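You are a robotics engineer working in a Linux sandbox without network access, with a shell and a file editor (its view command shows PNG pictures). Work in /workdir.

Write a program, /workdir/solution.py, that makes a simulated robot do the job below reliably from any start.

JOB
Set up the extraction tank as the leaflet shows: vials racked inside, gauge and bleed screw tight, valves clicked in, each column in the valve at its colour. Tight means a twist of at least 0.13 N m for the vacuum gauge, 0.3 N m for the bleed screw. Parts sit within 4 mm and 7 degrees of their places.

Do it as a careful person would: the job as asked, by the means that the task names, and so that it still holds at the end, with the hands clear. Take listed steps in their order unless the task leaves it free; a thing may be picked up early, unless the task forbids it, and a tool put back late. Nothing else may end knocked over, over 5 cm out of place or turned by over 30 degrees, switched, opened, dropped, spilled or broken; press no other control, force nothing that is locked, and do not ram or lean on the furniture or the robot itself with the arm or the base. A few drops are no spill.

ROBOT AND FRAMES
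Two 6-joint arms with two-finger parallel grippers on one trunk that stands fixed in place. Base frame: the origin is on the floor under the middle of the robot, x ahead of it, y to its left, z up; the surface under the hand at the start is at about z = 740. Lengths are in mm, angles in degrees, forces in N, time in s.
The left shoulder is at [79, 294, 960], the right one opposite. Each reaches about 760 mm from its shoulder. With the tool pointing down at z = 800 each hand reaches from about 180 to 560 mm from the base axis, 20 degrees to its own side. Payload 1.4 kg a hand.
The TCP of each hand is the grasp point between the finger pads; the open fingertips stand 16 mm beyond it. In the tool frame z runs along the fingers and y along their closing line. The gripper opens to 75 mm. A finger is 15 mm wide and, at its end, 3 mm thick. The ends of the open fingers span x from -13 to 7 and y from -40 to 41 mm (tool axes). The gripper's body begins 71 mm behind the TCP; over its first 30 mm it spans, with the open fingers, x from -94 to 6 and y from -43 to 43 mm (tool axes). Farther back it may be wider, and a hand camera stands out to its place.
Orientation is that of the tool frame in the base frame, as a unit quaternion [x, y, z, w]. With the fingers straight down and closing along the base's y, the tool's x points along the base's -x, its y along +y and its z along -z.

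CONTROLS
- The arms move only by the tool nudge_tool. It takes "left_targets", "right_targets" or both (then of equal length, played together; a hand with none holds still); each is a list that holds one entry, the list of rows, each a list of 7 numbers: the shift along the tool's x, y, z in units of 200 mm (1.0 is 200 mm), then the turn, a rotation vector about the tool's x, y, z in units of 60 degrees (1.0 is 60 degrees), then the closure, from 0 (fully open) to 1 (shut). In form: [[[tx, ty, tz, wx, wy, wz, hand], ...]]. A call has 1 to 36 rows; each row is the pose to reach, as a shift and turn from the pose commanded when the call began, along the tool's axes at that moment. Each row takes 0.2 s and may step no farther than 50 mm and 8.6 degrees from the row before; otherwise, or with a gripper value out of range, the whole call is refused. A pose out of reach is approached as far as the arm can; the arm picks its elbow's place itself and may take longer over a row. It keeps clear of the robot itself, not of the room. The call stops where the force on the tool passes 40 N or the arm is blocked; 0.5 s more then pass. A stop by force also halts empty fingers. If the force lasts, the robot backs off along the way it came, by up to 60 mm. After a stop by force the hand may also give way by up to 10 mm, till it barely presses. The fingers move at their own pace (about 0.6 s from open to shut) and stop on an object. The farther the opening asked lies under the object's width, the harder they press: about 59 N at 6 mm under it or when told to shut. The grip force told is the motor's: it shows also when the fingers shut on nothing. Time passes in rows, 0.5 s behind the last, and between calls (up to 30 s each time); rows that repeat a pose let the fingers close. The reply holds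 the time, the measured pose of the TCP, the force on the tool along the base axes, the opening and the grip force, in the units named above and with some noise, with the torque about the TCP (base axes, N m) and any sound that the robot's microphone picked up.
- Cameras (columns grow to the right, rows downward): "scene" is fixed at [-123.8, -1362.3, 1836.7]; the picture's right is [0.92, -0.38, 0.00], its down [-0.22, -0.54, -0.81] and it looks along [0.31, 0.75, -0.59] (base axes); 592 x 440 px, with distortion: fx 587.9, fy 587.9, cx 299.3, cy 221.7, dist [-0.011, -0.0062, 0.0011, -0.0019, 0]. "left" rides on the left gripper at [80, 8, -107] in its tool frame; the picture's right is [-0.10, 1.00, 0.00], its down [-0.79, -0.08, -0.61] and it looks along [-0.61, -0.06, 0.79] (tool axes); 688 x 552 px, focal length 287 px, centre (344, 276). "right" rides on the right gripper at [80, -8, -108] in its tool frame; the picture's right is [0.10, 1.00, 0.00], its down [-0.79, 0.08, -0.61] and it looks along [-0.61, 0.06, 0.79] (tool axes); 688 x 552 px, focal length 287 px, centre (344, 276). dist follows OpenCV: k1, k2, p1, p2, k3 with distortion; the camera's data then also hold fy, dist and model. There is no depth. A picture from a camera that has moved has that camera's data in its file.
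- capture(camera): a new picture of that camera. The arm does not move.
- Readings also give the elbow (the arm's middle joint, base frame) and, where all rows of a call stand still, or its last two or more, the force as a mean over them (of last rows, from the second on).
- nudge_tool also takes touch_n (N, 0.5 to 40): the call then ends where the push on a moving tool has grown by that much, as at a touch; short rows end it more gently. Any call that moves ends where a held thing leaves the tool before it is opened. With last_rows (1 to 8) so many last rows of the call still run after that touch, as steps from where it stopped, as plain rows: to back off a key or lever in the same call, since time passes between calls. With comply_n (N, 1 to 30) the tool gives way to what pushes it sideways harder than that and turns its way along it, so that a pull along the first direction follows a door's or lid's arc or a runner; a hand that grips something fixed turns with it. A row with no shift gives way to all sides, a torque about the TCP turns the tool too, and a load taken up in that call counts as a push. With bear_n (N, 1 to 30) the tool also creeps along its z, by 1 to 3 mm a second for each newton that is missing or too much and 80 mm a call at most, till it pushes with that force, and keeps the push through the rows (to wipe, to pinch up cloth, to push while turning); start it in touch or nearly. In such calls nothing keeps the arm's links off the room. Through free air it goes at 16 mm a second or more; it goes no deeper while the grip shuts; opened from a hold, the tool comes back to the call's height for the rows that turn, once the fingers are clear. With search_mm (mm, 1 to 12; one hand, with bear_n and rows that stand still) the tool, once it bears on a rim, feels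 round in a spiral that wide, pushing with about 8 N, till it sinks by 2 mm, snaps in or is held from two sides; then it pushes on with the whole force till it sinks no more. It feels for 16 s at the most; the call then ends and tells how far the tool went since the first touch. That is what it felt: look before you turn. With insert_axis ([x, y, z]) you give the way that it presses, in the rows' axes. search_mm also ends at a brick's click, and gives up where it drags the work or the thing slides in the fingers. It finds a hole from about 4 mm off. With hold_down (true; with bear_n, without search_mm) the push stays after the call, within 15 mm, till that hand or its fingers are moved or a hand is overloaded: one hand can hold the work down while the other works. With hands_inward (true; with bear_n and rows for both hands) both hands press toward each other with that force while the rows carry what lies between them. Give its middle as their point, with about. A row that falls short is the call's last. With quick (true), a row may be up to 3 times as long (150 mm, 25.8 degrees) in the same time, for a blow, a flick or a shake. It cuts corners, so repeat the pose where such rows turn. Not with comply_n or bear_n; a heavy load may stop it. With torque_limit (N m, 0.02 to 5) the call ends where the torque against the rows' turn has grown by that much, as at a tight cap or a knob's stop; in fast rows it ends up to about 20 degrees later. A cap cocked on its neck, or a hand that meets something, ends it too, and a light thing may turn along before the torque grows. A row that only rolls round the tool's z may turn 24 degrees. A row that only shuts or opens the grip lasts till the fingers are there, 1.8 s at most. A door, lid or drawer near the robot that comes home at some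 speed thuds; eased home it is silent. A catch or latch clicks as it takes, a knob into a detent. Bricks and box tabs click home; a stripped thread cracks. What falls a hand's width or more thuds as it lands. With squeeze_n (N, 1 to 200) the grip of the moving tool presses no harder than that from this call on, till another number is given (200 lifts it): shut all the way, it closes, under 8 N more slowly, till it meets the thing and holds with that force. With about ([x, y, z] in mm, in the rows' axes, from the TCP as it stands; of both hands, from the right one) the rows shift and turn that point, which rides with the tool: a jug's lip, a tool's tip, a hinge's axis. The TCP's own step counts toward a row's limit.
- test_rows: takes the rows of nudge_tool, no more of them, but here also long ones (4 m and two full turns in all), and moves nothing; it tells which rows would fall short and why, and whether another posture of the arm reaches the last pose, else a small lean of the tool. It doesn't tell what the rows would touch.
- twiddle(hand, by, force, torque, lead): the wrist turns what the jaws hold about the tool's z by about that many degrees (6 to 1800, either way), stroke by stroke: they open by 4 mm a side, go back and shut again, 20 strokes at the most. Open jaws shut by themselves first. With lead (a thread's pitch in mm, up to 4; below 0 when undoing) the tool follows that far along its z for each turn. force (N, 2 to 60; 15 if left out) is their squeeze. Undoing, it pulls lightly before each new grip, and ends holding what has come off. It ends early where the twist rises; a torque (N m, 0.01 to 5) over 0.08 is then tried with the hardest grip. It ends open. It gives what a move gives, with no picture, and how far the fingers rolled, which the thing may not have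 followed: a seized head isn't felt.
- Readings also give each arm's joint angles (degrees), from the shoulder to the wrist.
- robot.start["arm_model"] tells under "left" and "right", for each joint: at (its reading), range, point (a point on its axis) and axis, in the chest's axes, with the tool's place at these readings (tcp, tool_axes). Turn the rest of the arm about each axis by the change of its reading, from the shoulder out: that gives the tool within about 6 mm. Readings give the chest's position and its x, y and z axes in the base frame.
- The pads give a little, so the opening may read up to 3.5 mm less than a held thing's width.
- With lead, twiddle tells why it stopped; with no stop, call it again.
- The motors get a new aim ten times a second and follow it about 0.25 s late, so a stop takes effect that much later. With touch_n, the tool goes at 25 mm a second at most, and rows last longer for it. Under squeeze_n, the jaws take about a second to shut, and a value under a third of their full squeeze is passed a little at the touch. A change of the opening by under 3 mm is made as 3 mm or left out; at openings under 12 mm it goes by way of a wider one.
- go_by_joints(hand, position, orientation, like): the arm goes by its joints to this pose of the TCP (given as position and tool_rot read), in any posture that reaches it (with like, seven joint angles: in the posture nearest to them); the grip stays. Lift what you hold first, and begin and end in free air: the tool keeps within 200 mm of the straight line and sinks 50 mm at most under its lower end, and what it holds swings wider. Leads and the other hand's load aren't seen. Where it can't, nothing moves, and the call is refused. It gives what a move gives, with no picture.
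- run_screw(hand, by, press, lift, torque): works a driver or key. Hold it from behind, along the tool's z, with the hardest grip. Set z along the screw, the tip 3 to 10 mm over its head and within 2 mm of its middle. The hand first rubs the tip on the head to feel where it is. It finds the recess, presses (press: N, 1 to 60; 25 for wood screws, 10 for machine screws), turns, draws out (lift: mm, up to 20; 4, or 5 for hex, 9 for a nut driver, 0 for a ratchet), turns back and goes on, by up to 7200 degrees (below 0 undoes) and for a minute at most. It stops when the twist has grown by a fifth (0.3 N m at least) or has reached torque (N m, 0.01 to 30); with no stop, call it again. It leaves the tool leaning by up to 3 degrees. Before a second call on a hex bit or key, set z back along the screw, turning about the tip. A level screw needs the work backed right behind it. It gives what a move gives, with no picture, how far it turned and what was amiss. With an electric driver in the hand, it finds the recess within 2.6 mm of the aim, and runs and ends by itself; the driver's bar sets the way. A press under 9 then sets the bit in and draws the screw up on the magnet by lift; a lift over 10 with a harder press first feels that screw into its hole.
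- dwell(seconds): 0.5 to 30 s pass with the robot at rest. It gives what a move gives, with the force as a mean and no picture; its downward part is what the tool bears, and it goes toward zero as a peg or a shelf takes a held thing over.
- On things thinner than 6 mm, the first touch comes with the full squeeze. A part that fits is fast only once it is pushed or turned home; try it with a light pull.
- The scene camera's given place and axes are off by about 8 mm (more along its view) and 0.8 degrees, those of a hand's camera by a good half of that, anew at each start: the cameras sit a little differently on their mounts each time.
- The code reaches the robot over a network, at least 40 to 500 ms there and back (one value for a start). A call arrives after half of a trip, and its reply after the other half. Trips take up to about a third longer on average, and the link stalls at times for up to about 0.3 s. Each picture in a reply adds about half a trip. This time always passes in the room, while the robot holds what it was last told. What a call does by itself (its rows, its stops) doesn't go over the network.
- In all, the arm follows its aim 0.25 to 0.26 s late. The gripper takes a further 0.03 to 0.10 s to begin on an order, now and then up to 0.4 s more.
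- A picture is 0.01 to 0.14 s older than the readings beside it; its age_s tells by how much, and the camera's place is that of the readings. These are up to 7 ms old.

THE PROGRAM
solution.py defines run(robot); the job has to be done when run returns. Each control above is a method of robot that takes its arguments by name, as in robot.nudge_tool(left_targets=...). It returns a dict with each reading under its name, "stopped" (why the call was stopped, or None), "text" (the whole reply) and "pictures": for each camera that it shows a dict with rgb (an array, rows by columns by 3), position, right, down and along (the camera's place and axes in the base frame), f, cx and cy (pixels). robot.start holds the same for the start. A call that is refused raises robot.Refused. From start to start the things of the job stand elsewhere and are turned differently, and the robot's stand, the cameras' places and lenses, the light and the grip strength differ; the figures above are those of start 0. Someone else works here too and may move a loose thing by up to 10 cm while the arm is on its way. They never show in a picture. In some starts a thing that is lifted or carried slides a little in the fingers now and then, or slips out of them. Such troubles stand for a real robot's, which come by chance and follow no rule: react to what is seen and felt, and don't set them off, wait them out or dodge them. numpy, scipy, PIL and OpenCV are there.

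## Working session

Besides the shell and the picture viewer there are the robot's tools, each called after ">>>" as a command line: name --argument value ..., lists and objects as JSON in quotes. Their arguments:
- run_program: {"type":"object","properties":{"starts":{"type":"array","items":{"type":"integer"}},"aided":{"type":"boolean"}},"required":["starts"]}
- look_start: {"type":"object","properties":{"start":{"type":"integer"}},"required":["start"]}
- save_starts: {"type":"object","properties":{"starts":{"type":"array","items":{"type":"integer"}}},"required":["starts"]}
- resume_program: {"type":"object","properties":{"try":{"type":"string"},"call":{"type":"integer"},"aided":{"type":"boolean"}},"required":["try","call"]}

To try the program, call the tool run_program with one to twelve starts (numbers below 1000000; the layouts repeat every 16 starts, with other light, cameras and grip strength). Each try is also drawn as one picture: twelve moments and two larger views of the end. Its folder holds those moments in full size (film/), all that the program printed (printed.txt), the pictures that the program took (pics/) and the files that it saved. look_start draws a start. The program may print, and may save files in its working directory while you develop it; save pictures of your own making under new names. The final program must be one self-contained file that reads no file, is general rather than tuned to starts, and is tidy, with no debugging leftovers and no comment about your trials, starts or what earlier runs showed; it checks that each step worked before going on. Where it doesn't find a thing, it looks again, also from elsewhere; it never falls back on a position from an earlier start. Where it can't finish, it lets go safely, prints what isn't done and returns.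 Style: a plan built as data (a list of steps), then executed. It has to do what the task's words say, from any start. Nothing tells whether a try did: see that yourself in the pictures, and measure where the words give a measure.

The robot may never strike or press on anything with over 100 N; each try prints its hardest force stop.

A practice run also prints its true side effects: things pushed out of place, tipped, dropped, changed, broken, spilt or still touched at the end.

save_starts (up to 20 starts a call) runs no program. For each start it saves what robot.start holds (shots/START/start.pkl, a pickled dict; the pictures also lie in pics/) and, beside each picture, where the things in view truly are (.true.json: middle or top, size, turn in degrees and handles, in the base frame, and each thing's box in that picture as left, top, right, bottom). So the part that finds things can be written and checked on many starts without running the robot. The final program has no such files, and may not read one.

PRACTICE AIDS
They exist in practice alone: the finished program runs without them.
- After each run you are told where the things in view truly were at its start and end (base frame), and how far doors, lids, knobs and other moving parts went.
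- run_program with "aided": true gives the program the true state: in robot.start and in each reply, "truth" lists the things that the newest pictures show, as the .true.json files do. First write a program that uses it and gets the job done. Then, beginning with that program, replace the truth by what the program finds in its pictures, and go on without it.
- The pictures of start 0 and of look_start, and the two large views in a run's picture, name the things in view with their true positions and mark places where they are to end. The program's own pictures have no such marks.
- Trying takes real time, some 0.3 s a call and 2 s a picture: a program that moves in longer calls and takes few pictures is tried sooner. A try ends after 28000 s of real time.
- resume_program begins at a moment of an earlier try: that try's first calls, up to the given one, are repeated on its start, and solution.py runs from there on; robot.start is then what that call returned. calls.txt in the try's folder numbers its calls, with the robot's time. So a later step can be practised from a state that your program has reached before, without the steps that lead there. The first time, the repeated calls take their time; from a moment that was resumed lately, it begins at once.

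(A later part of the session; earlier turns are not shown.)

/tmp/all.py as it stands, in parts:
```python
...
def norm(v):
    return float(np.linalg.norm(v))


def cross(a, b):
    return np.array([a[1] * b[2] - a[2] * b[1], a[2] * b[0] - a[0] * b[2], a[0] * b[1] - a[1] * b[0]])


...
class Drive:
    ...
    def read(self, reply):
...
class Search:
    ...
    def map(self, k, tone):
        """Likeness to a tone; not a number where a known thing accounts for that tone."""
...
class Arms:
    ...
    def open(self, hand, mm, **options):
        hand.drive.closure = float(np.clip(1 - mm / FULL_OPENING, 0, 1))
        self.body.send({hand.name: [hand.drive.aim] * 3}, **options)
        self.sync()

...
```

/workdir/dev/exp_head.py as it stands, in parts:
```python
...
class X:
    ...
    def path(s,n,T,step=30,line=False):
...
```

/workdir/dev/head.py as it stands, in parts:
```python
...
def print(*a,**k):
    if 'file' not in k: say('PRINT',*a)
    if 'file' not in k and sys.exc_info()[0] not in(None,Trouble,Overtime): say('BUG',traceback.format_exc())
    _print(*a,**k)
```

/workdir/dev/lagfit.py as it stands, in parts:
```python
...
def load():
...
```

>>> run_program --starts '[125,113,114,115,118,119,123,126,175,138,128,137]' --aided false

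```text
start 125: the program ran to its end; ended at 1553 s after 755 calls; force stops 0; side effects: none; picture: runs/026_start125/film.png
truly, at the start (base frame, mm): vacuum tank middle [482.0, -156.0, 788.0], turned -94.0 degrees; vial rack middle [221.0, -184.0, 775.0], turned -84.0 degrees; tank lid middle [322.0, -158.0, 758.0], turned -90.0 degrees; collection vial middle [257.0, -363.0, 778.0], turned -89.0 degrees; extraction column middle [363.0, 92.0, 781.0], turned -90.0 degrees; collection vial middle [305.0, -362.0, 778.0], turned -89.0 degrees; extraction column middle [196.0, 139.0, 775.0], turned -105.0 degrees; collection vial middle [353.0, -361.0, 778.0], turned -89.0 degrees; extraction column middle [477.0, 99.0, 775.0], turned 122.0 degrees; collection vial middle [401.0, -360.0, 778.0], turned -89.0 degrees; extraction column middle [297.0, 157.0, 775.0], turned -11.0 degrees; collection vial middle [449.0, -359.0, 778.0], turned -89.0 degrees; extraction column middle [426.0, 178.0, 775.0], turned -169.0 degrees; vacuum gauge middle [282.0, -487.0, 756.0], turned 175.0 degrees; bleed screw middle [493.0, -452.0, 753.0], turned -94.0 degrees; flow valve middle [231.0, 51.0, 747.0], turned -173.0 degrees
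truly, at the end (base frame, mm): vacuum tank middle [404.0, -155.0, 788.0], turned -90.0 degrees; vial rack middle [406.0, -156.0, 791.0], turned -90.0 degrees; tank lid middle [405.0, -155.0, 848.0], turned -90.0 degrees; collection vial middle [406.0, -88.0, 793.0], turned -30.0 degrees; extraction column middle [405.0, -87.0, 903.0], turned -94.0 degrees; collection vial middle [405.0, -122.0, 793.0], turned -74.0 degrees; extraction column middle [405.0, -121.0, 903.0], turned 45.0 degrees; collection vial middle [406.0, -156.0, 793.0], turned -59.0 degrees; extraction column middle [405.0, -155.0, 903.0], turned 47.0 degrees; collection vial middle [406.0, -190.0, 793.0], turned -74.0 degrees; extraction column middle [405.0, -189.0, 903.0], turned 3.0 degrees; collection vial middle [406.0, -224.0, 793.0], turned -75.0 degrees; extraction column middle [406.0, -222.0, 904.0], turned 135.0 degrees; vacuum gauge middle [404.0, -43.0, 873.0], turned -65.0 degrees; bleed screw middle [405.0, -267.0, 870.0], turned -94.0 degrees; flow valve middle [405.0, -189.0, 862.0], turned -135.0 degrees
The tank is set up.

start 113: the program ran to its end; ended at 2061 s after 1000 calls; force stops 2, the hardest at 40 N; side effects: none; picture: runs/026_start113/film.png
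truly, at the start (base frame, mm): vacuum tank middle [617.0, -206.0, 788.0], turned -91.0 degrees; vial rack middle [351.0, -259.0, 775.0], turned -91.0 degrees; tank lid middle [473.0, -241.0, 758.0], turned -91.0 degrees; collection vial middle [456.0, -426.0, 778.0], turned -89.0 degrees; extraction column middle [521.0, 105.0, 775.0], turned -29.0 degrees; collection vial middle [504.0, -424.0, 778.0], turned -89.0 degrees; extraction column middle [331.0, 112.0, 775.0], turned 133.0 degrees; collection vial middle [552.0, -423.0, 778.0], turned -89.0 degrees; extraction column middle [690.0, -13.0, 775.0], turned -163.0 degrees; collection vial middle [600.0, -422.0, 778.0], turned -89.0 degrees; extraction column middle [417.0, 42.0, 781.0], turned -90.0 degrees; collection vial middle [648.0, -421.0, 778.0], turned -89.0 degrees; extraction column middle [562.0, 112.0, 775.0], turned 23.0 degrees; vacuum gauge middle [397.0, -492.0, 756.0], turned -100.0 degrees; bleed screw middle [475.0, -519.0, 753.0], turned 163.0 degrees; flow valve middle [344.0, 1.0, 747.0], turned -170.0 degrees
truly, at the end (base frame, mm): vacuum tank middle [426.0, -240.0, 788.0], turned -89.0 degrees; vial rack middle [428.0, -240.0, 791.0], turned -89.0 degrees; tank lid middle [427.0, -240.0, 848.0], turned -89.0 degrees; collection vial middle [429.0, -308.0, 793.0], turned -77.0 degrees; extraction column middle [427.0, -174.0, 904.0], turned -87.0 degrees; collection vial middle [429.0, -274.0, 793.0], turned -75.0 degrees; extraction column middle [427.0, -206.0, 903.0], turned 44.0 degrees; collection vial middle [428.0, -240.0, 793.0], turned -76.0 degrees; extraction column middle [427.0, -241.0, 903.0], turned 168.0 degrees; collection vial middle [428.0, -206.0, 793.0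], turned -77.0 degrees; extraction column middle [428.0, -274.0, 903.0], turned 65.0 degrees; collection vial middle [427.0, -172.0, 793.0], turned -78.0 degrees; extraction column middle [429.0, -308.0, 903.0], turned -25.0 degrees; vacuum gauge middle [425.0, -128.0, 873.0], turned -51.0 degrees; bleed screw middle [429.0, -352.0, 870.0], turned 163.0 degrees; flow valve middle [427.0, -240.0, 862.0], turned -180.0 degrees
Trying again, since the red column doesn't go into the lid.
The tank is set up.

start 114: the program ran to its end; ended at 1834 s after 826 calls; force stops 0; side effects: none; picture: runs/026_start114/film.png
truly, at the start (base frame, mm): vacuum tank middle [488.0, -18.0, 788.0], turned -88.0 degrees; vial rack middle [250.0, -12.0, 775.0], turned -89.0 degrees; tank lid middle [344.0, -30.0, 758.0], turned -87.0 degrees; collection vial middle [231.0, -211.0, 778.0], turned -89.0 degrees; extraction column middle [511.0, 214.0, 775.0], turned 90.0 degrees; collection vial middle [279.0, -210.0, 778.0], turned -89.0 degrees; extraction column middle [234.0, 301.0, 775.0], turned 59.0 degrees; collection vial middle [327.0, -209.0, 778.0], turned -89.0 degrees; extraction column middle [401.0, 298.0, 775.0], turned 152.0 degrees; collection vial middle [375.0, -208.0, 778.0], turned -89.0 degrees; extraction column middle [273.0, 325.0, 775.0], turned 76.0 degrees; collection vial middle [423.0, -207.0, 778.0], turned -89.0 degrees; extraction column middle [352.0, 310.0, 775.0], turned 51.0 degrees; vacuum gauge middle [397.0, -374.0, 756.0], turned 82.0 degrees; bleed screw middle [372.0, -267.0, 753.0], turned -30.0 degrees; flow valve middle [211.0, 197.0, 747.0], turned 12.0 degrees
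truly, at the end (base frame, mm): vacuum tank middle [431.0, -19.0, 788.0], turned -90.0 degrees; vial rack middle [432.0, -21.0, 791.0], turned -90.0 degrees; tank lid middle [432.0, -19.0, 848.0], turned -90.0 degrees; extraction column middle [432.0, 49.0, 903.0], turned 75.0 degrees; extraction column middle [431.0, 14.0, 904.0], turned 150.0 degrees; extraction column middle [431.0, -19.0, 903.0], turned -133.0 degrees; extraction column middle [431.0, -53.0, 903.0], turned -164.0 degrees; extraction column middle [432.0, -87.0, 903.0], turned 20.0 degrees; vacuum gauge middle [432.0, 93.0, 873.0], turned -143.0 degrees; bleed screw middle [432.0, -131.0, 870.0], turned 0.0 degrees; flow valve middle [432.0, 15.0, 863.0], turned -46.0 degrees; flow valve middle [432.0, 49.0, 862.0], turned -165.0 degrees; flow valve middle [432.0, -19.0, 862.0], turned -150.0 degrees; flow valve middle [432.0, -53.0, 862.0], turned 103.0 degrees; flow valve middle [432.0, -87.0, 862.0], turned 165.0 degrees; filter funnel middle [246.0, 378.0, 772.0], turned -90.0 degrees
The tank is set up.

start 115: the program ran to its end; ended at 2088 s after 895 calls; force stops 1, the hardest at 40 N; side effects: none; picture: runs/026_start115/film.png
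truly, at the start (base frame, mm): vacuum tank middle [468.0, -21.0, 788.0], turned -96.0 degrees; vial rack middle [195.0, 7.0, 775.0], turned 85.0 degrees; tank lid middle [329.0, -40.0, 758.0], turned -95.0 degrees; collection vial middle [219.0, -212.0, 778.0], turned -90.0 degrees; extraction column middle [367.0, 216.0, 775.0], turned 127.0 degrees; collection vial middle [267.0, -212.0, 778.0], turned -90.0 degrees; extraction column middle [203.0, 214.0, 775.0], turned -82.0 degrees; collection vial middle [315.0, -212.0, 778.0], turned -90.0 degrees; extraction column middle [513.0, 242.0, 775.0], turned -102.0 degrees; collection vial middle [363.0, -212.0, 778.0], turned -90.0 degrees; extraction column middle [263.0, 258.0, 781.0], turned -91.0 degrees; collection vial middle [411.0, -212.0, 778.0], turned -90.0 degrees; extraction column middle [308.0, 322.0, 775.0], turned 23.0 degrees; vacuum gauge middle [330.0, -280.0, 756.0], turned 176.0 degrees; bleed screw middle [499.0, -201.0, 753.0], turned -47.0 degrees; flow valve middle [219.0, 170.0, 762.0], turned -90.0 degrees
truly, at the end (base frame, mm): vacuum tank middle [406.0, -19.0, 788.0], turned -89.0 degrees; vial rack middle [408.0, -20.0, 791.0], turned 91.0 degrees; tank lid middle [407.0, -19.0, 848.0], turned -89.0 degrees; collection vial middle [409.0, -88.0, 793.0], turned 32.0 degrees; extraction column middle [405.0, 49.0, 903.0], turned -144.0 degrees; extraction column middle [406.0, 14.0, 903.0], turned -10.0 degrees; extraction column middle [407.0, -20.0, 903.0], turned -132.0 degrees; collection vial middle [406.0, 14.0, 793.0], turned -89.0 degrees; extraction column middle [407.0, -53.0, 903.0], turned -165.0 degrees; collection vial middle [406.0, 47.0, 793.0], turned -29.0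 degrees; extraction column middle [409.0, -88.0, 903.0], turned -111.0 degrees; vacuum gauge middle [404.0, 92.0, 873.0], turned -49.0 degrees; bleed screw middle [410.0, -131.0, 870.0], turned -27.0 degrees; flow valve middle [405.0, 49.0, 862.0], turned 179.0 degrees; flow valve middle [407.0, -20.0, 862.0], turned -152.0 degrees; flow valve middle [408.0, -53.0, 862.0], turned 166.0 degrees
The tank is set up.

start 118: the program ran to its end; ended at 2052 s after 891 calls; force stops 0; side effects: none; picture: runs/026_start118/film.png
truly, at the start (base frame, mm): vacuum tank middle [587.0, -130.0, 788.0], turned -96.0 degrees; vial rack middle [329.0, -152.0, 775.0], turned -86.0 degrees; tank lid middle [433.0, -144.0, 758.0], turned -95.0 degrees; collection vial middle [319.0, -312.0, 778.0], turned -90.0 degrees; extraction column middle [563.0, 183.0, 775.0], turned 27.0 degrees; collection vial middle [367.0, -312.0, 778.0], turned -90.0 degrees; extraction column middle [319.0, 142.0, 781.0], turned -90.0 degrees; collection vial middle [415.0, -312.0, 778.0], turned -90.0 degrees; extraction column middle [588.0, 234.0, 775.0], turned 41.0 degrees; collection vial middle [463.0, -312.0, 778.0], turned -90.0 degrees; extraction column middle [352.0, 192.0, 748.0], turned 18.0 degrees; collection vial middle [511.0, -312.0, 778.0], turned -90.0 degrees; extraction column middle [415.0, 142.0, 781.0], turned -90.0 degrees; vacuum gauge middle [470.0, -481.0, 756.0], turned -48.0 degrees; bleed screw middle [482.0, -401.0, 753.0], turned 59.0 degrees; flow valve middle [300.0, 24.0, 747.0], turned 85.0 degrees
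truly, at the end (base frame, mm): vacuum tank middle [413.0, -138.0, 788.0], turned -90.0 degrees; vial rack middle [413.0, -138.0, 791.0], turned -90.0 degrees; tank lid middle [414.0, -138.0, 848.0], turned -90.0 degrees; collection vial middle [413.0, -206.0, 793.0], turned -31.0 degrees; extraction column middle [415.0, -70.0, 903.0], turned -9.0 degrees; collection vial middle [413.0, -173.0, 793.0], turned -90.0 degrees; extraction column middle [415.0, -106.0, 903.0], turned 75.0 degrees; collection vial middle [413.0, -139.0, 793.0], turned -47.0 degrees; extraction column middle [415.0, -139.0, 903.0], turned -80.0 degrees; extraction column middle [414.0, -172.0, 903.0], turned 19.0 degrees; extraction column middle [414.0, -205.0, 903.0], turned -135.0 degrees; vacuum gauge middle [414.0, -26.0, 873.0], turned 93.0 degrees; bleed screw middle [414.0, -250.0, 870.0], turned 90.0 degrees; flow valve middle [414.0, -138.0, 862.0], turned 166.0 degrees; flow valve middle [414.0, -172.0, 862.0], turned -152.0 degrees; flow valve middle [414.0, -104.0, 862.0], turned 122.0 degrees
The tank is set up.

start 119: the program ran to its end; ended at 2300 s after 1112 calls; force stops 0; side effects: none; picture: runs/026_start119/film.png
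truly, at the start (base frame, mm): vacuum tank middle [622.0, -61.0, 788.0], turned -91.0 degrees; vial rack middle [375.0, -115.0, 775.0], turned -88.0 degrees; tank lid middle [489.0, -85.0, 758.0], turned -100.0 degrees; collection vial middle [450.0, -263.0, 778.0], turned -92.0 degrees; extraction column middle [513.0, 192.0, 781.0], turned -90.0 degrees; collection vial middle [498.0, -264.0, 778.0], turned -92.0 degrees; extraction column middle [337.0, 252.0, 775.0], turned -48.0 degrees; collection vial middle [546.0, -265.0, 778.0], turned -92.0 degrees; extraction column middle [616.0, 289.0, 775.0], turned 72.0 degrees; collection vial middle [594.0, -267.0, 778.0], turned -92.0 degrees; extraction column middle [411.0, 275.0, 775.0], turned -56.0 degrees; collection vial middle [642.0, -268.0, 778.0], turned -92.0 degrees; extraction column middle [573.0, 256.0, 775.0], turned 139.0 degrees; vacuum gauge middle [466.0, -420.0, 756.0], turned -117.0 degrees; bleed screw middle [610.0, -325.0, 753.0], turned -122.0 degrees; flow valve middle [317.0, 160.0, 747.0], turned 16.0 degrees
truly, at the end (base frame, mm): vacuum tank middle [428.0, -61.0, 788.0], turned -90.0 degrees; vial rack middle [426.0, -63.0, 791.0], turned -90.0 degrees; tank lid middle [429.0, -60.0, 848.0], turned -90.0 degrees; collection vial middle [426.0, -131.0, 793.0], turned -46.0 degrees; extraction column middle [428.0, 8.0, 903.0], turned 91.0 degrees; extraction column middle [428.0, -27.0, 903.0], turned 43.0 degrees; extraction column middle [429.0, -61.0, 903.0], turned 12.0 degrees; extraction column middle [429.0, -94.0, 903.0], turned -175.0 degrees; extraction column middle [429.0, -129.0, 903.0], turned 79.0 degrees; vacuum gauge middle [428.0, 52.0, 873.0], turned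 18.0 degrees; bleed screw middle [429.0, -172.0, 870.0], turned -108.0 degrees; flow valve middle [428.0, -27.0, 862.0], turned -152.0 degrees; flow valve middle [428.0, -61.0, 862.0], turned -152.0 degrees; flow valve middle [429.0, -94.0, 862.0], turned -173.0 degrees; flow valve middle [428.0, 8.0, 862.0], turned -139.0 degrees; flow valve middle [429.0, -129.0, 862.0], turned -165.0 degrees
Trying again, since the valve doesn't go into the lid.
Trying again, since the valve doesn't go into the lid.
The tank is set up.

start 123: the program ran to its end; ended at 1942 s after 898 calls; force stops 2, the hardest at 40 N; side effects: none; picture: runs/026_start123/film.png
truly, at the start (base frame, mm): vacuum tank middle [627.0, -111.0, 788.0], turned -88.0 degrees; vial rack middle [351.0, -109.0, 775.0], turned -88.0 degrees; tank lid middle [479.0, -124.0, 758.0], turned -95.0 degrees; collection vial middle [392.0, -307.0, 778.0], turned -87.0 degrees; extraction column middle [639.0, 190.0, 775.0], turned 35.0 degrees; collection vial middle [440.0, -305.0, 778.0], turned -87.0 degrees; extraction column middle [348.0, 190.0, 775.0], turned -159.0 degrees; collection vial middle [488.0, -302.0, 778.0], turned -87.0 degrees; extraction column middle [689.0, 149.0, 775.0], turned 116.0 degrees; collection vial middle [536.0, -299.0, 778.0], turned -87.0 degrees; extraction column middle [394.0, 180.0, 775.0], turned 133.0 degrees; collection vial middle [584.0, -297.0, 778.0], turned -87.0 degrees; extraction column middle [480.0, 198.0, 775.0], turned 117.0 degrees; vacuum gauge middle [449.0, -432.0, 756.0], turned -62.0 degrees; bleed screw middle [556.0, -398.0, 753.0], turned -118.0 degrees; flow valve middle [343.0, 41.0, 747.0], turned -14.0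 degrees
truly, at the end (base frame, mm): vacuum tank middle [423.0, -132.0, 788.0], turned -90.0 degrees; vial rack middle [424.0, -131.0, 791.0], turned -90.0 degrees; tank lid middle [424.0, -132.0, 848.0], turned -90.0 degrees; extraction column middle [423.0, -63.0, 903.0], turned -27.0 degrees; extraction column middle [424.0, -97.0, 903.0], turned 142.0 degrees; collection vial middle [424.0, -131.0, 793.0], turned -72.0 degrees; extraction column middle [424.0, -132.0, 903.0], turned 78.0 degrees; collection vial middle [424.0, -165.0, 793.0], turned -73.0 degrees; extraction column middle [424.0, -165.0, 903.0], turned -2.0 degrees; collection vial middle [423.0, -199.0, 793.0], turned 0.0 degrees; extraction column middle [424.0, -200.0, 903.0], turned 72.0 degrees; vacuum gauge middle [424.0, -20.0, 873.0], turned 153.0 degrees; bleed screw middle [423.0, -244.0, 870.0], turned -102.0 degrees; flow valve middle [424.0, -98.0, 862.0], turned -150.0 degrees; flow valve middle [424.0, -132.0, 862.0], turned -151.0 degrees; flow valve middle [424.0, -64.0, 862.0], turned -114.0 degrees
Trying again, since the gauge has slipped out.
Trying again, since the fingers don't get round the valve.
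The tank is set up.

start 126: the program ran to its end; ended at 1849 s after 932 calls; force stops 0; side effects: none; picture: runs/026_start126/film.png
truly, at the start (base frame, mm): vacuum tank middle [650.0, -167.0, 788.0], turned -95.0 degrees; vial rack middle [396.0, -181.0, 775.0], turned -95.0 degrees; tank lid middle [492.0, -170.0, 758.0], turned -90.0 degrees; collection vial middle [343.0, -364.0, 778.0], turned -91.0 degrees; extraction column middle [525.0, 116.0, 775.0], turned -67.0 degrees; collection vial middle [391.0, -365.0, 778.0], turned -91.0 degrees; extraction column middle [369.0, 171.0, 775.0], turned 118.0 degrees; collection vial middle [439.0, -366.0, 778.0], turned -91.0 degrees; extraction column middle [597.0, 144.0, 775.0], turned -114.0 degrees; collection vial middle [487.0, -368.0, 778.0], turned -91.0 degrees; extraction column middle [473.0, 162.0, 775.0], turned 57.0 degrees; collection vial middle [535.0, -369.0, 778.0], turned -91.0 degrees; extraction column middle [465.0, 92.0, 781.0], turned -90.0 degrees; vacuum gauge middle [416.0, -476.0, 756.0], turned 10.0 degrees; bleed screw middle [502.0, -452.0, 753.0], turned -169.0 degrees; flow valve middle [345.0, 39.0, 747.0], turned 85.0 degrees
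truly, at the end (base frame, mm): vacuum tank middle [423.0, -175.0, 788.0], turned -88.0 degrees; vial rack middle [424.0, -177.0, 791.0], turned -87.0 degrees; tank lid middle [423.0, -174.0, 848.0], turned -88.0 degrees; collection vial middle [427.0, -244.0, 793.0], turned -2.0 degrees; extraction column middle [420.0, -106.0, 903.0], turned -99.0 degrees; collection vial middle [426.0, -211.0, 793.0], turned -89.0 degrees; extraction column middle [423.0, -139.0, 903.0], turned 43.0 degrees; collection vial middle [425.0, -176.0, 793.0], turned -41.0 degrees; extraction column middle [424.0, -176.0, 903.0], turned -161.0 degrees; collection vial middle [423.0, -143.0, 793.0], turned -77.0 degrees; extraction column middle [425.0, -209.0, 903.0], turned -14.0 degrees; extraction column middle [426.0, -242.0, 903.0], turned -120.0 degrees; vacuum gauge middle [419.0, -62.0, 873.0], turned 138.0 degrees; bleed screw middle [428.0, -286.0, 870.0], turned -151.0 degrees; flow valve middle [422.0, -140.0, 862.0], turned 164.0 degrees; flow valve middle [423.0, -175.0, 862.0], turned -163.0 degrees
Trying again, since the valve has slipped out.
The tank is set up.

start 175: the program ran to its end; ended at 2048 s after 873 calls; force stops 0; side effects: none; picture: runs/026_start175/film.png
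truly, at the start (base frame, mm): vacuum tank middle [617.0, -74.0, 788.0], turned -92.0 degrees; vial rack middle [357.0, -67.0, 775.0], turned -90.0 degrees; tank lid middle [494.0, -91.0, 758.0], turned 96.0 degrees; collection vial middle [362.0, -283.0, 778.0], turned -84.0 degrees; extraction column middle [622.0, 235.0, 775.0], turned -155.0 degrees; collection vial middle [409.0, -278.0, 778.0], turned -84.0 degrees; extraction column middle [356.0, 255.0, 775.0], turned -30.0 degrees; collection vial middle [457.0, -273.0, 778.0], turned -84.0 degrees; extraction column middle [530.0, 145.0, 760.0], turned -21.0 degrees; collection vial middle [505.0, -268.0, 778.0], turned -84.0 degrees; extraction column middle [541.0, 248.0, 775.0], turned -79.0 degrees; collection vial middle [553.0, -263.0, 778.0], turned -84.0 degrees; extraction column middle [465.0, 192.0, 781.0], turned -90.0 degrees; vacuum gauge middle [354.0, -352.0, 756.0], turned -74.0 degrees; bleed screw middle [461.0, -398.0, 753.0], turned -82.0 degrees; flow valve middle [385.0, 153.0, 747.0], turned 147.0 degrees
truly, at the end (base frame, mm): vacuum tank middle [428.0, -77.0, 788.0], turned -90.0 degrees; vial rack middle [430.0, -79.0, 791.0], turned -90.0 degrees; tank lid middle [429.0, -77.0, 848.0], turned 90.0 degrees; extraction column middle [429.0, -145.0, 903.0], turned 161.0 degrees; extraction column middle [429.0, -111.0, 904.0], turned -150.0 degrees; extraction column middle [429.0, -77.0, 903.0], turned -17.0 degrees; extraction column middle [430.0, -43.0, 903.0], turned 146.0 degrees; collection vial middle [430.0, -147.0, 793.0], turned -9.0 degrees; extraction column middle [429.0, -8.0, 903.0], turned 75.0 degrees; vacuum gauge middle [429.0, -189.0, 873.0], turned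 -58.0 degrees; bleed screw middle [429.0, 35.0, 870.0], turned -8.0 degrees; flow valve middle [429.0, -77.0, 862.0], turned 164.0 degrees; flow valve middle [429.0, -111.0, 863.0], turned -166.0 degrees; flow valve middle [429.0, -9.0, 862.0], turned -90.0 degrees; flow valve middle [429.0, -43.0, 862.0], turned -151.0 degrees; clamp ring middle [372.0, 420.0, 750.0], turned -90.0 degrees
Trying again, since the lid has slipped out.
The tank is set up.

start 138: the program ran to its end; ended at 1909 s after 924 calls; force stops 0; side effects: none; picture: runs/026_start138/film.png
truly, at the start (base frame, mm): vacuum tank middle [608.0, -79.0, 788.0], turned -91.0 degrees; vial rack middle [313.0, -115.0, 775.0], turned -89.0 degrees; tank lid middle [482.0, -98.0, 758.0], turned -93.0 degrees; collection vial middle [449.0, -367.0, 778.0], turned -80.0 degrees; extraction column middle [519.0, 228.0, 781.0], turned -84.0 degrees; collection vial middle [496.0, -358.0, 778.0], turned -80.0 degrees; extraction column middle [371.0, 273.0, 748.0], turned -168.0 degrees; collection vial middle [543.0, -350.0, 778.0], turned -80.0 degrees; extraction column middle [634.0, 204.0, 775.0], turned 139.0 degrees; collection vial middle [591.0, -341.0, 778.0], turned -80.0 degrees; extraction column middle [320.0, 75.0, 775.0], turned 64.0 degrees; collection vial middle [638.0, -333.0, 778.0], turned -80.0 degrees; extraction column middle [467.0, 285.0, 748.0], turned 4.0 degrees; vacuum gauge middle [321.0, -337.0, 756.0], turned -78.0 degrees; bleed screw middle [507.0, -446.0, 753.0], turned 167.0 degrees; flow valve middle [306.0, 218.0, 747.0], turned 152.0 degrees
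truly, at the end (base frame, mm): vacuum tank middle [405.0, -88.0, 788.0], turned -89.0 degrees; vial rack middle [406.0, -86.0, 791.0], turned -89.0 degrees; tank lid middle [404.0, -87.0, 848.0], turned -89.0 degrees; extraction column middle [403.0, -18.0, 903.0], turned -126.0 degrees; extraction column middle [404.0, -53.0, 903.0], turned 49.0 degrees; extraction column middle [404.0, -86.0, 903.0], turned 94.0 degrees; extraction column middle [405.0, -122.0, 903.0], turned 49.0 degrees; collection vial middle [407.0, -154.0, 793.0], turned 14.0 degrees; extraction column middle [406.0, -156.0, 903.0], turned 155.0 degrees; vacuum gauge middle [402.0, 25.0, 873.0], turned -2.0 degrees; bleed screw middle [406.0, -199.0, 870.0], turned -177.0 degrees; flow valve middle [403.0, -19.0, 862.0], turned 93.0 degrees; flow valve middle [404.0, -53.0, 862.0], turned -149.0 degrees; flow valve middle [404.0, -87.0, 862.0], turned -149.0 degrees; flow valve middle [405.0, -121.0, 862.0], turned -164.0 degrees; flow valve middle [405.0, -155.0, 862.0], turned -165.0 degrees
The tank is set up.

start 128: the program ran to its end; ended at 2083 s after 857 calls; force stops 0; side effects: none; picture: runs/026_start128/film.png
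truly, at the start (base frame, mm): vacuum tank middle [592.0, -125.0, 788.0], turned -94.0 degrees; vial rack middle [350.0, -142.0, 775.0], turned -93.0 degrees; tank lid middle [470.0, -125.0, 758.0], turned -93.0 degrees; collection vial middle [338.0, -340.0, 778.0], turned -90.0 degrees; extraction column middle [411.0, 189.0, 775.0], turned -176.0 degrees; collection vial middle [386.0, -340.0, 778.0], turned -90.0 degrees; extraction column middle [299.0, 201.0, 775.0], turned 143.0 degrees; collection vial middle [434.0, -340.0, 778.0], turned -90.0 degrees; extraction column middle [609.0, 93.0, 775.0], turned -32.0 degrees; collection vial middle [482.0, -339.0, 778.0], turned -90.0 degrees; extraction column middle [407.0, 228.0, 775.0], turned 77.0 degrees; collection vial middle [530.0, -339.0, 778.0], turned -90.0 degrees; extraction column middle [392.0, 139.0, 781.0], turned -89.0 degrees; vacuum gauge middle [487.0, -488.0, 756.0], turned -168.0 degrees; bleed screw middle [508.0, -401.0, 753.0], turned 106.0 degrees; flow valve middle [279.0, -4.0, 747.0], turned 172.0 degrees
truly, at the end (base frame, mm): vacuum tank middle [419.0, -124.0, 788.0], turned -90.0 degrees; vial rack middle [419.0, -122.0, 791.0], turned 90.0 degrees; tank lid middle [420.0, -123.0, 848.0], turned -90.0 degrees; collection vial middle [418.0, -54.0, 793.0], turned 0.0 degrees; extraction column middle [421.0, -56.0, 903.0], turned 155.0 degrees; collection vial middle [418.0, -88.0, 793.0], turned -13.0 degrees; extraction column middle [420.0, -89.0, 903.0], turned 100.0 degrees; collection vial middle [419.0, -122.0, 793.0], turned 0.0 degrees; extraction column middle [420.0, -123.0, 903.0], turned -60.0 degrees; collection vial middle [419.0, -156.0, 793.0], turned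 -73.0 degrees; extraction column middle [420.0, -157.0, 903.0], turned -40.0 degrees; collection vial middle [418.0, -190.0, 793.0], turned -90.0 degrees; extraction column middle [420.0, -191.0, 903.0], turned -122.0 degrees; vacuum gauge middle [421.0, -11.0, 873.0], turned -28.0 degrees; bleed screw middle [420.0, -235.0, 870.0], turned 137.0 degrees; flow valve middle [420.0, -157.0, 862.0], turned -164.0 degrees
The tank is set up.

start 137: the program ran to its end; ended at 1725 s after 875 calls; force stops 1, the hardest at 40 N; side effects: none; picture: runs/026_start137/film.png
truly, at the start (base frame, mm): vacuum tank middle [601.0, -31.0, 788.0], turned 87.0 degrees; vial rack middle [315.0, -55.0, 775.0], turned -96.0 degrees; tank lid middle [443.0, -41.0, 758.0], turned -85.0 degrees; collection vial middle [325.0, -222.0, 778.0], turned -91.0 degrees; extraction column middle [596.0, 247.0, 775.0], turned 106.0 degrees; collection vial middle [373.0, -223.0, 778.0], turned -91.0 degrees; extraction column middle [284.0, 337.0, 775.0], turned 13.0 degrees; collection vial middle [421.0, -224.0, 778.0], turned -91.0 degrees; extraction column middle [558.0, 303.0, 775.0], turned -159.0 degrees; collection vial middle [469.0, -225.0, 778.0], turned -91.0 degrees; extraction column middle [357.0, 298.0, 775.0], turned -167.0 degrees; collection vial middle [517.0, -226.0, 778.0], turned -91.0 degrees; extraction column middle [415.0, 242.0, 781.0], turned -90.0 degrees; vacuum gauge middle [433.0, -341.0, 756.0], turned 176.0 degrees; bleed screw middle [552.0, -344.0, 753.0], turned 66.0 degrees; flow valve middle [277.0, 165.0, 747.0], turned -99.0 degrees
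truly, at the end (base frame, mm): vacuum tank middle [414.0, -50.0, 788.0], turned 90.0 degrees; vial rack middle [413.0, -48.0, 791.0], turned -91.0 degrees; tank lid middle [414.0, -50.0, 848.0], turned -90.0 degrees; extraction column middle [415.0, 17.0, 903.0], turned 77.0 degrees; extraction column middle [415.0, -17.0, 903.0], turned 163.0 degrees; extraction column middle [414.0, -51.0, 903.0], turned 156.0 degrees; extraction column middle [415.0, -85.0, 903.0], turned 148.0 degrees; extraction column middle [415.0, -118.0, 903.0], turned -117.0 degrees; vacuum gauge middle [415.0, 62.0, 873.0], turned 56.0 degrees; bleed screw middle [414.0, -162.0, 870.0], turned 79.0 degrees; flow valve middle [414.0, 18.0, 862.0], turned 178.0 degrees; flow valve middle [414.0, -16.0, 862.0], turned 166.0 degrees; flow valve middle [414.0, -50.0, 862.0], turned 165.0 degrees; flow valve middle [414.0, -84.0, 862.0], turned -169.0 degrees; flow valve middle [414.0, -118.0, 862.0], turned -165.0 degrees; filter funnel middle [346.0, 378.0, 772.0], turned -90.0 degrees
Trying again, since the fingers don't get round the valve.
The tank is set up.
```

```bash
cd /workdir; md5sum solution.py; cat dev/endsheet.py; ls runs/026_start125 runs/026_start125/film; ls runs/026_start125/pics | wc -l
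```

```text
2f5ec9db61844a7662b9c9487369ad80  solution.py
"""last hand pictures of runs, cropped round the lid: args run:x,y ..."""
import sys,glob,json,os,cv2,numpy as np
out=[]
for a in sys.argv[1:]:
    run,xy=a.split(':'); P=np.array([*map(float,xy.split(',')),865])
    fs=sorted((f for f in glob.glob(f'/workdir/runs/{run}/pics/*.png') if 'scene' not in f),key=lambda f:int(os.path.basename(f).split('_')[0]))[-4:]
    best=None
    for f in fs:
        c=json.load(open(f[:-4]+'.json')); im=cv2.imread(f); R=np.array([c['right'],c['down'],c['along']]); C=np.array(c['position']); f_=c.get('f',c.get('fx'))
        K=np.array([[f_,0,c['cx']],[0,f_,c['cy']],[0,0,1]])
        z=(P-C)/np.linalg.norm(P-C); x=np.array([0,-1.,0]); x-=z*(x@z); x/=np.linalg.norm(x); V=np.array([x,np.cross(z,x),z]); F=1.35*np.linalg.norm(P-C)
        H=K@R@V.T@np.linalg.inv([[F,0,210],[0,F,130],[0,0,1]])
        w=cv2.warpPerspective(im,H,(420,260),flags=cv2.WARP_INVERSE_MAP|cv2.INTER_CUBIC)
        s=(w.max(2)>75).mean()+.35*z[0]-.3*abs(z[1])
        if best is None or s>best[0]: best=s,w
    w=best[1]; cv2.putText(w,run,(3,14),0,.5,(0,255,255),1); out.append(w)
while len(out)%3: out.append(out[0]*0)
cv2.imwrite('/workdir/v/a.png',np.vstack([np.hstack(out[i:i+3]) for i in range(0,len(out),3)]))
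runs/026_start125:
calls.txt
film
film.png
pics
printed.txt
solution.py

runs/026_start125/film:
00_0s.png
01_39s.png
02_117s.png
03_193s.png
04_268s.png
05_376s.png
06_522s.png
07_722s.png
08_950s.png
09_1171s.png
10_1372s.png
11_1553s.png
308
```

```bash
cd /workdir; export OPENBLAS_NUM_THREADS=1; python dev/endsheet.py 026_start125:405,-155 026_start113:427,-240 026_start114:432,-19 026_start115:407,-19 026_start118:414,-138 026_start119:429,-60 026_start123:424,-132 026_start126:423,-174 026_start175:429,-77 026_start138:404,-87 026_start128:420,-123 026_start137:414,-50; for s in 125 113 114 115 118 119 123 126 175 138 128 137; do echo "== $s"; tail -n 3 runs/026_start$s/calls.txt | cut -c1-220; done | head -20
```

```text
== 125
753 1545.7 s nudge_tool
754 1545.8 s capture
755 1553.0 s nudge_tool
== 113
998 2054.7 s nudge_tool
999 2054.9 s capture
1000 2061.1 s nudge_tool
== 114
824 1828.4 s nudge_tool
825 1828.5 s capture
826 1834.2 s nudge_tool
== 115
893 2082.1 s nudge_tool
894 2082.3 s capture
895 2087.9 s nudge_tool
== 118
889 2043.9 s nudge_tool
890 2044.2 s capture
891 2051.6 s nudge_tool
```

View /workdir/v/a.png

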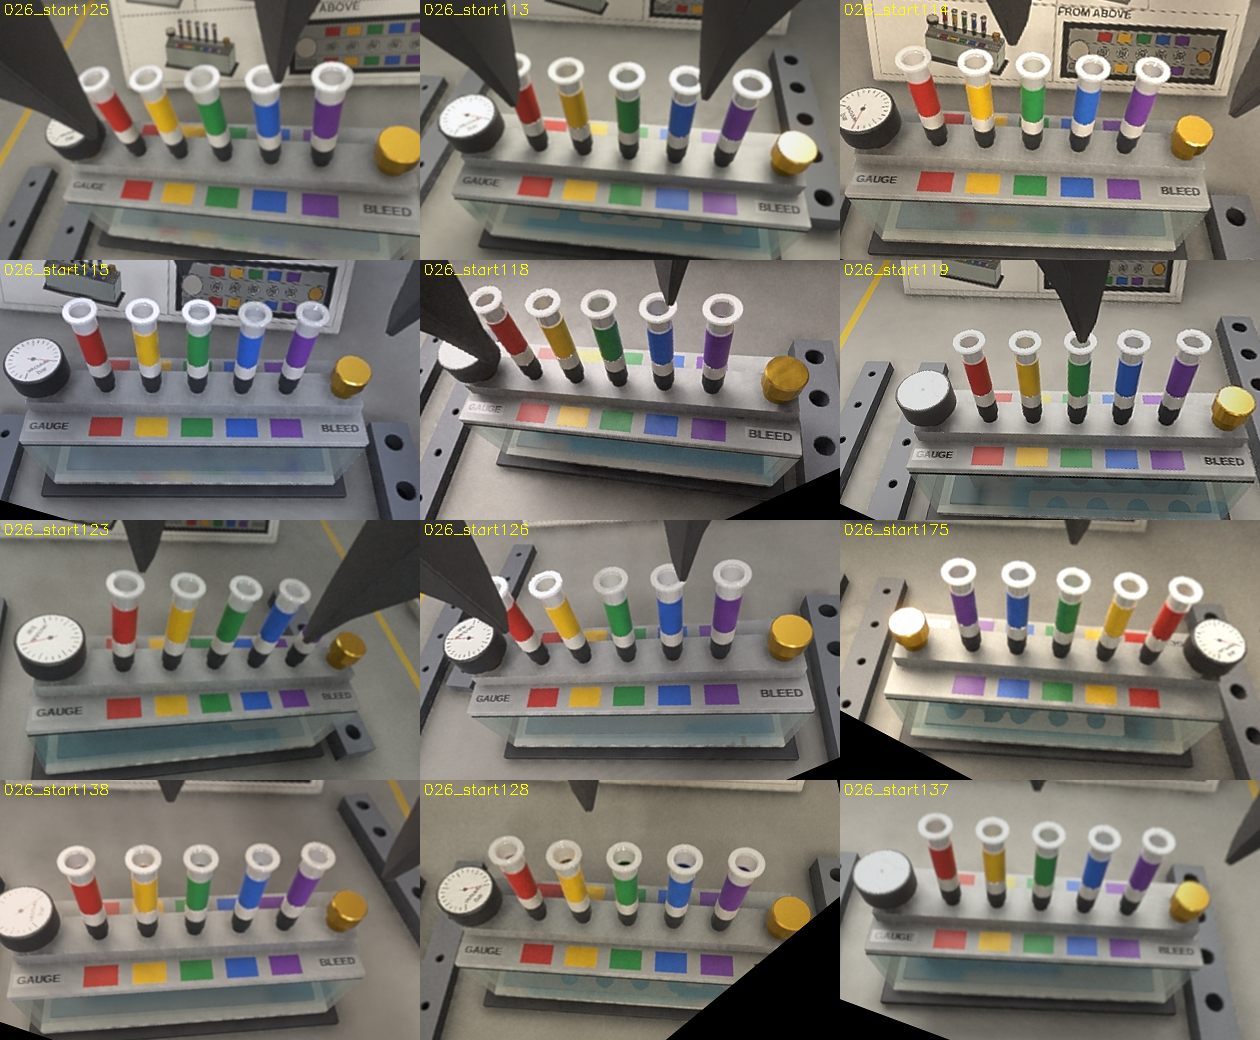

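```bash
cd /workdir; export OPENBLAS_NUM_THREADS=1; cat > dev/vialsheet.py <<'E'
"""the open tank just before the lid goes on: args run:x,y ..."""
import sys,glob,json,os,cv2,numpy as np
out=[]
def cam(f):
    c=json.load(open(f[:-4]+'.json')); R=np.array([c['right'],c['down'],c['along']]); f_=c.get('f',c.get('fx'))
    return np.array([[f_,0,c['cx']],[0,f_,c['cy']],[0,0,1]]),R,np.array(c['position'])
def warp(f,P):
    K,R,C=cam(f)
    z=(P-C)/np.linalg.norm(P-C); x=np.array([0,-1.,0]); x-=z*(x@z); x/=np.linalg.norm(x); V=np.array([x,np.cross(z,x),z]); F=1.35*np.linalg.norm(P-C)
    H=K@R@V.T@np.linalg.inv([[F,0,210],[0,F,110],[0,0,1]])
    return cv2.warpPerspective(cv2.imread(f),H,(420,220),flags=cv2.WARP_INVERSE_MAP|cv2.INTER_CUBIC),z,R[2]@z,np.linalg.norm(P-C)
for a in sys.argv[1:]:
    run,xy=a.split(':'); P=np.array([*map(float,xy.split(',')),830])
    fs=sorted((f for f in glob.glob(f'/workdir/runs/{run}/pics/*.png') if 'scene' not in f),key=lambda f:int(os.path.basename(f).split('_')[0]))
    last=[]
    for f in fs:
        K,R,C=cam(f); d=P-C
        if np.linalg.norm(d)>330 or R[2]@d/np.linalg.norm(d)<.85: continue
        w,z,_,_=warp(f,P); hsv=cv2.cvtColor(w[70:150,100:320],cv2.COLOR_BGR2HSV)
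        red=((hsv[...,1]>130)&(hsv[...,2]>70)&((hsv[...,0]<8)|(hsv[...,0]>172))).sum()
        if red<60: last.append((f,w,z))
    # the last run of open-tank views in the first 65 % of the try
    last=[l for l in last if fs.index(l[0])<.65*len(fs)][-3:]
    f,w,z=max(last,key=lambda l:(l[1].max(2)>75).mean()-.3*abs(l[2][1]))
    cv2.putText(w,run+' '+os.path.basename(f),(3,14),0,.5,(0,255,255),1); out.append(w)
while len(out)%3: out.append(out[0]*0)
cv2.imwrite('/workdir/v/a.png',np.vstack([np.hstack(out[i:i+3]) for i in range(0,len(out),3)]))
E
python dev/vialsheet.py 026_start125:405,-155 026_start113:427,-240 026_start114:432,-19 026_start115:407,-19 026_start118:414,-138 026_start119:429,-60 026_start123:424,-132 026_start126:423,-174 026_start175:429,-77 026_start138:404,-87 026_start128:420,-123 026_start137:414,-50
```

```text
(no output)
```

View /workdir/v/a.png

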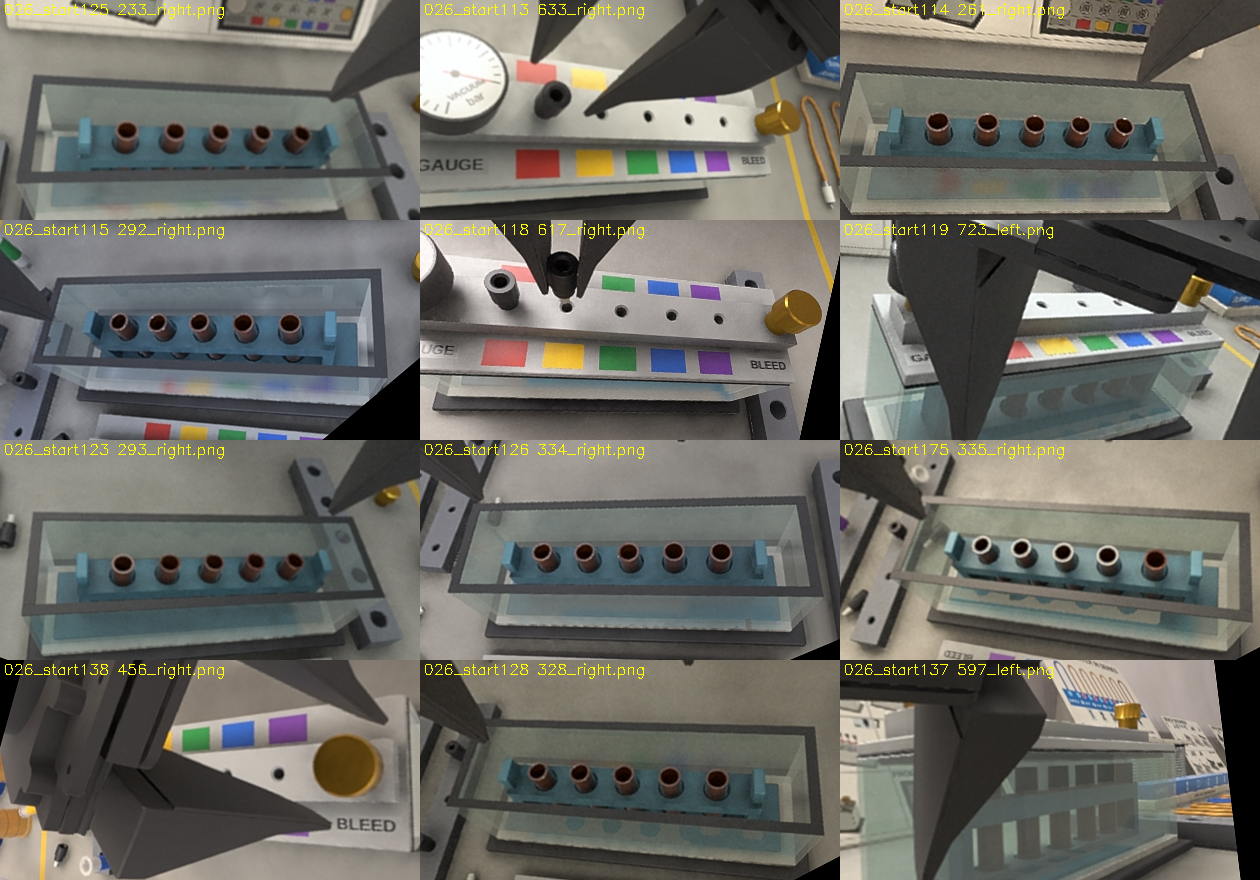

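```bash
cd /workdir; export OPENBLAS_NUM_THREADS=1; python - <<'E'
import re
s=open('dev/vialsheet.py').read()
s=s.replace("if red<60: last.append((f,w,z))","teal=((hsv[...,0]>88)&(hsv[...,0]<106)&(hsv[...,1]>95)&(hsv[...,2]>50)).sum()\n        if teal>2200 and z[2]<-.6: last.append((f,w,z))")
open('dev/vialsheet.py','w').write(s)
E
python dev/vialsheet.py 026_start113:427,-240 026_start118:414,-138 026_start119:429,-60 026_start138:404,-87 026_start137:414,-50
```

```text
Traceback (most recent call last):
  File "/workdir/dev/vialsheet.py", line 25, in <module>
    f,w,z=max(last,key=lambda l:(l[1].max(2)>75).mean()-.3*abs(l[2][1]))
          ~~~^^^^^^^^^^^^^^^^^^^^^^^^^^^^^^^^^^^^^^^^^^^^^^^^^^^^^^^^^^^
ValueError: max() iterable argument is empty
```

View /workdir/v/a.png

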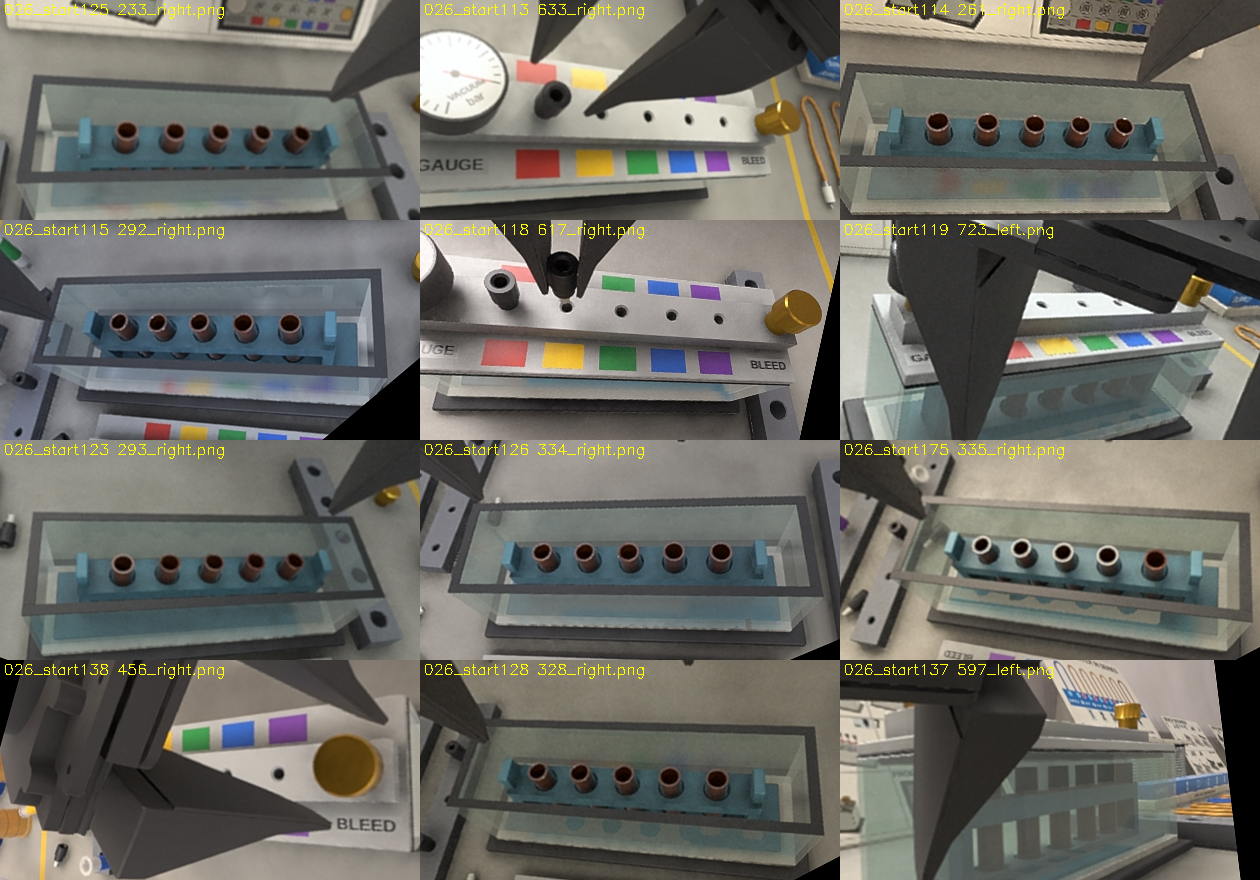

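View /workdir/runs/026_start175/film.png

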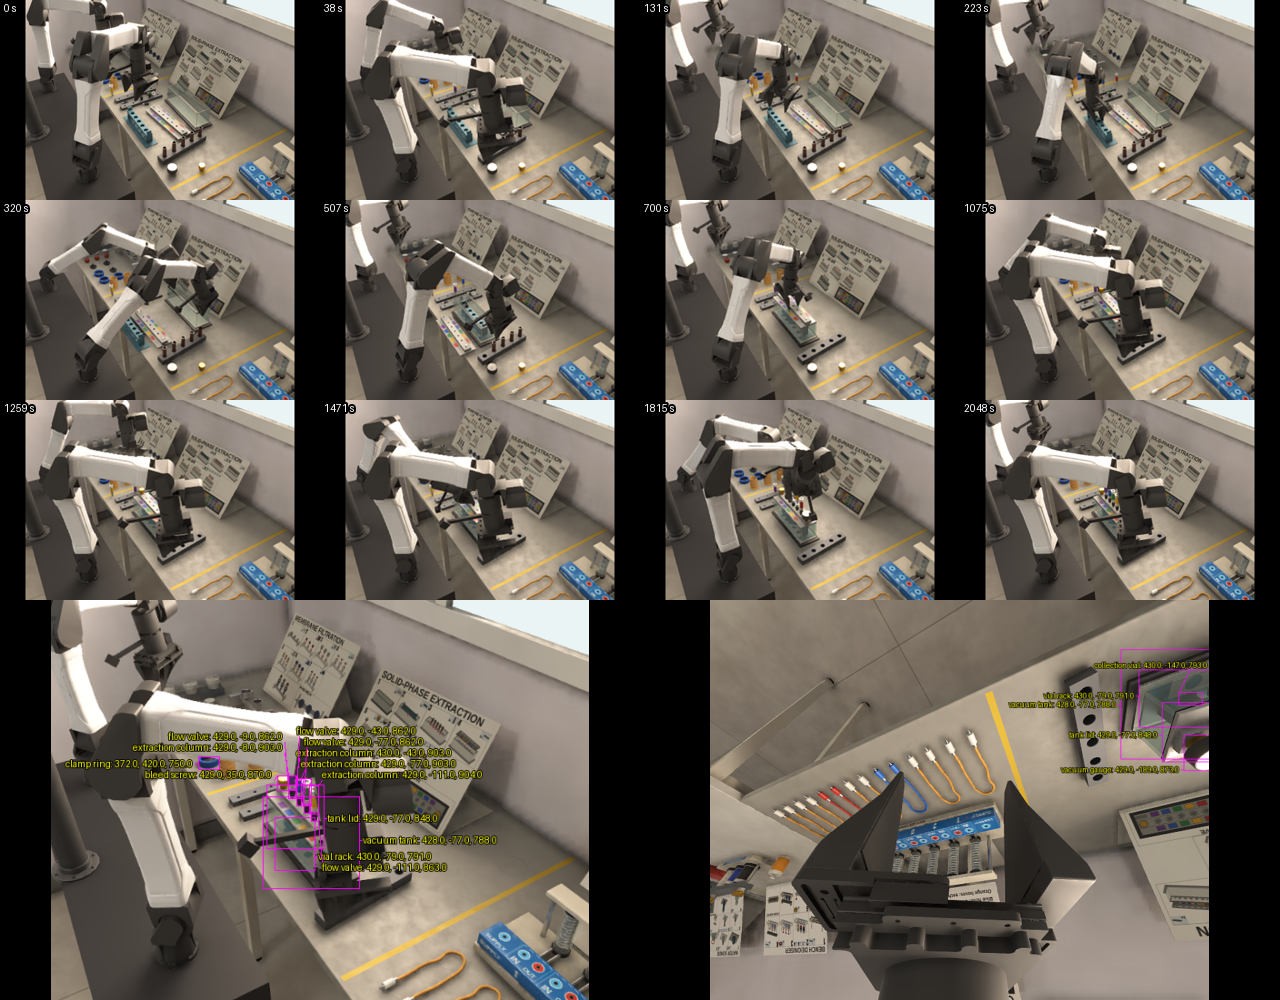

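```bash
cd /workdir; export OPENBLAS_NUM_THREADS=1; python - <<'E'
import glob,json,os,cv2,numpy as np
src=open('dev/vialsheet.py').read().split('for a in sys.argv')[0]
exec(src)
rows=[]
for run,xy in (('118',(414,-138)),('119',(429,-60)),('138',(404,-87)),('137',(414,-50))):
    d=f'runs/026_start{run}'; P=np.array([*xy,830.])
    fs=sorted((f for f in glob.glob(d+'/pics/*.png') if 'scene' not in f),key=lambda f:int(os.path.basename(f).split('_')[0]))
    n=[int(os.path.basename(f).split('_')[0]) for f in fs]
    ok=[]
    for f in fs:
        K,R,C=cam(f); v=P-C; ok.append(140<np.linalg.norm(v)<300 and R[2]@v/np.linalg.norm(v)>.85)
    trip=[i for i in range(len(fs)-2) if all(ok[i:i+3]) and n[i+2]-n[i]<=6 and 200<n[i]<520 and np.linalg.norm(cam(fs[i])[2]-cam(fs[i+1])[2])>50 and np.linalg.norm(cam(fs[i+2])[2]-cam(fs[i+1])[2])>50]
    print(run,[n[i] for i in trip])
    t=[]
    for i in trip:
        w=warp(fs[i+1],P)[0]; cv2.putText(w,run+' '+os.path.basename(fs[i+1]),(3,14),0,.5,(0,255,255),1); t.append(w)
    t=(t[-3:]+[np.zeros((220,420,3),np.uint8)]*3)[:3]; rows.append(np.hstack(t))
cv2.imwrite('v/a.png',np.vstack(rows))
E
```

```text
118 [310]
119 [319]
138 [304, 307]
137 [273, 276]
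```

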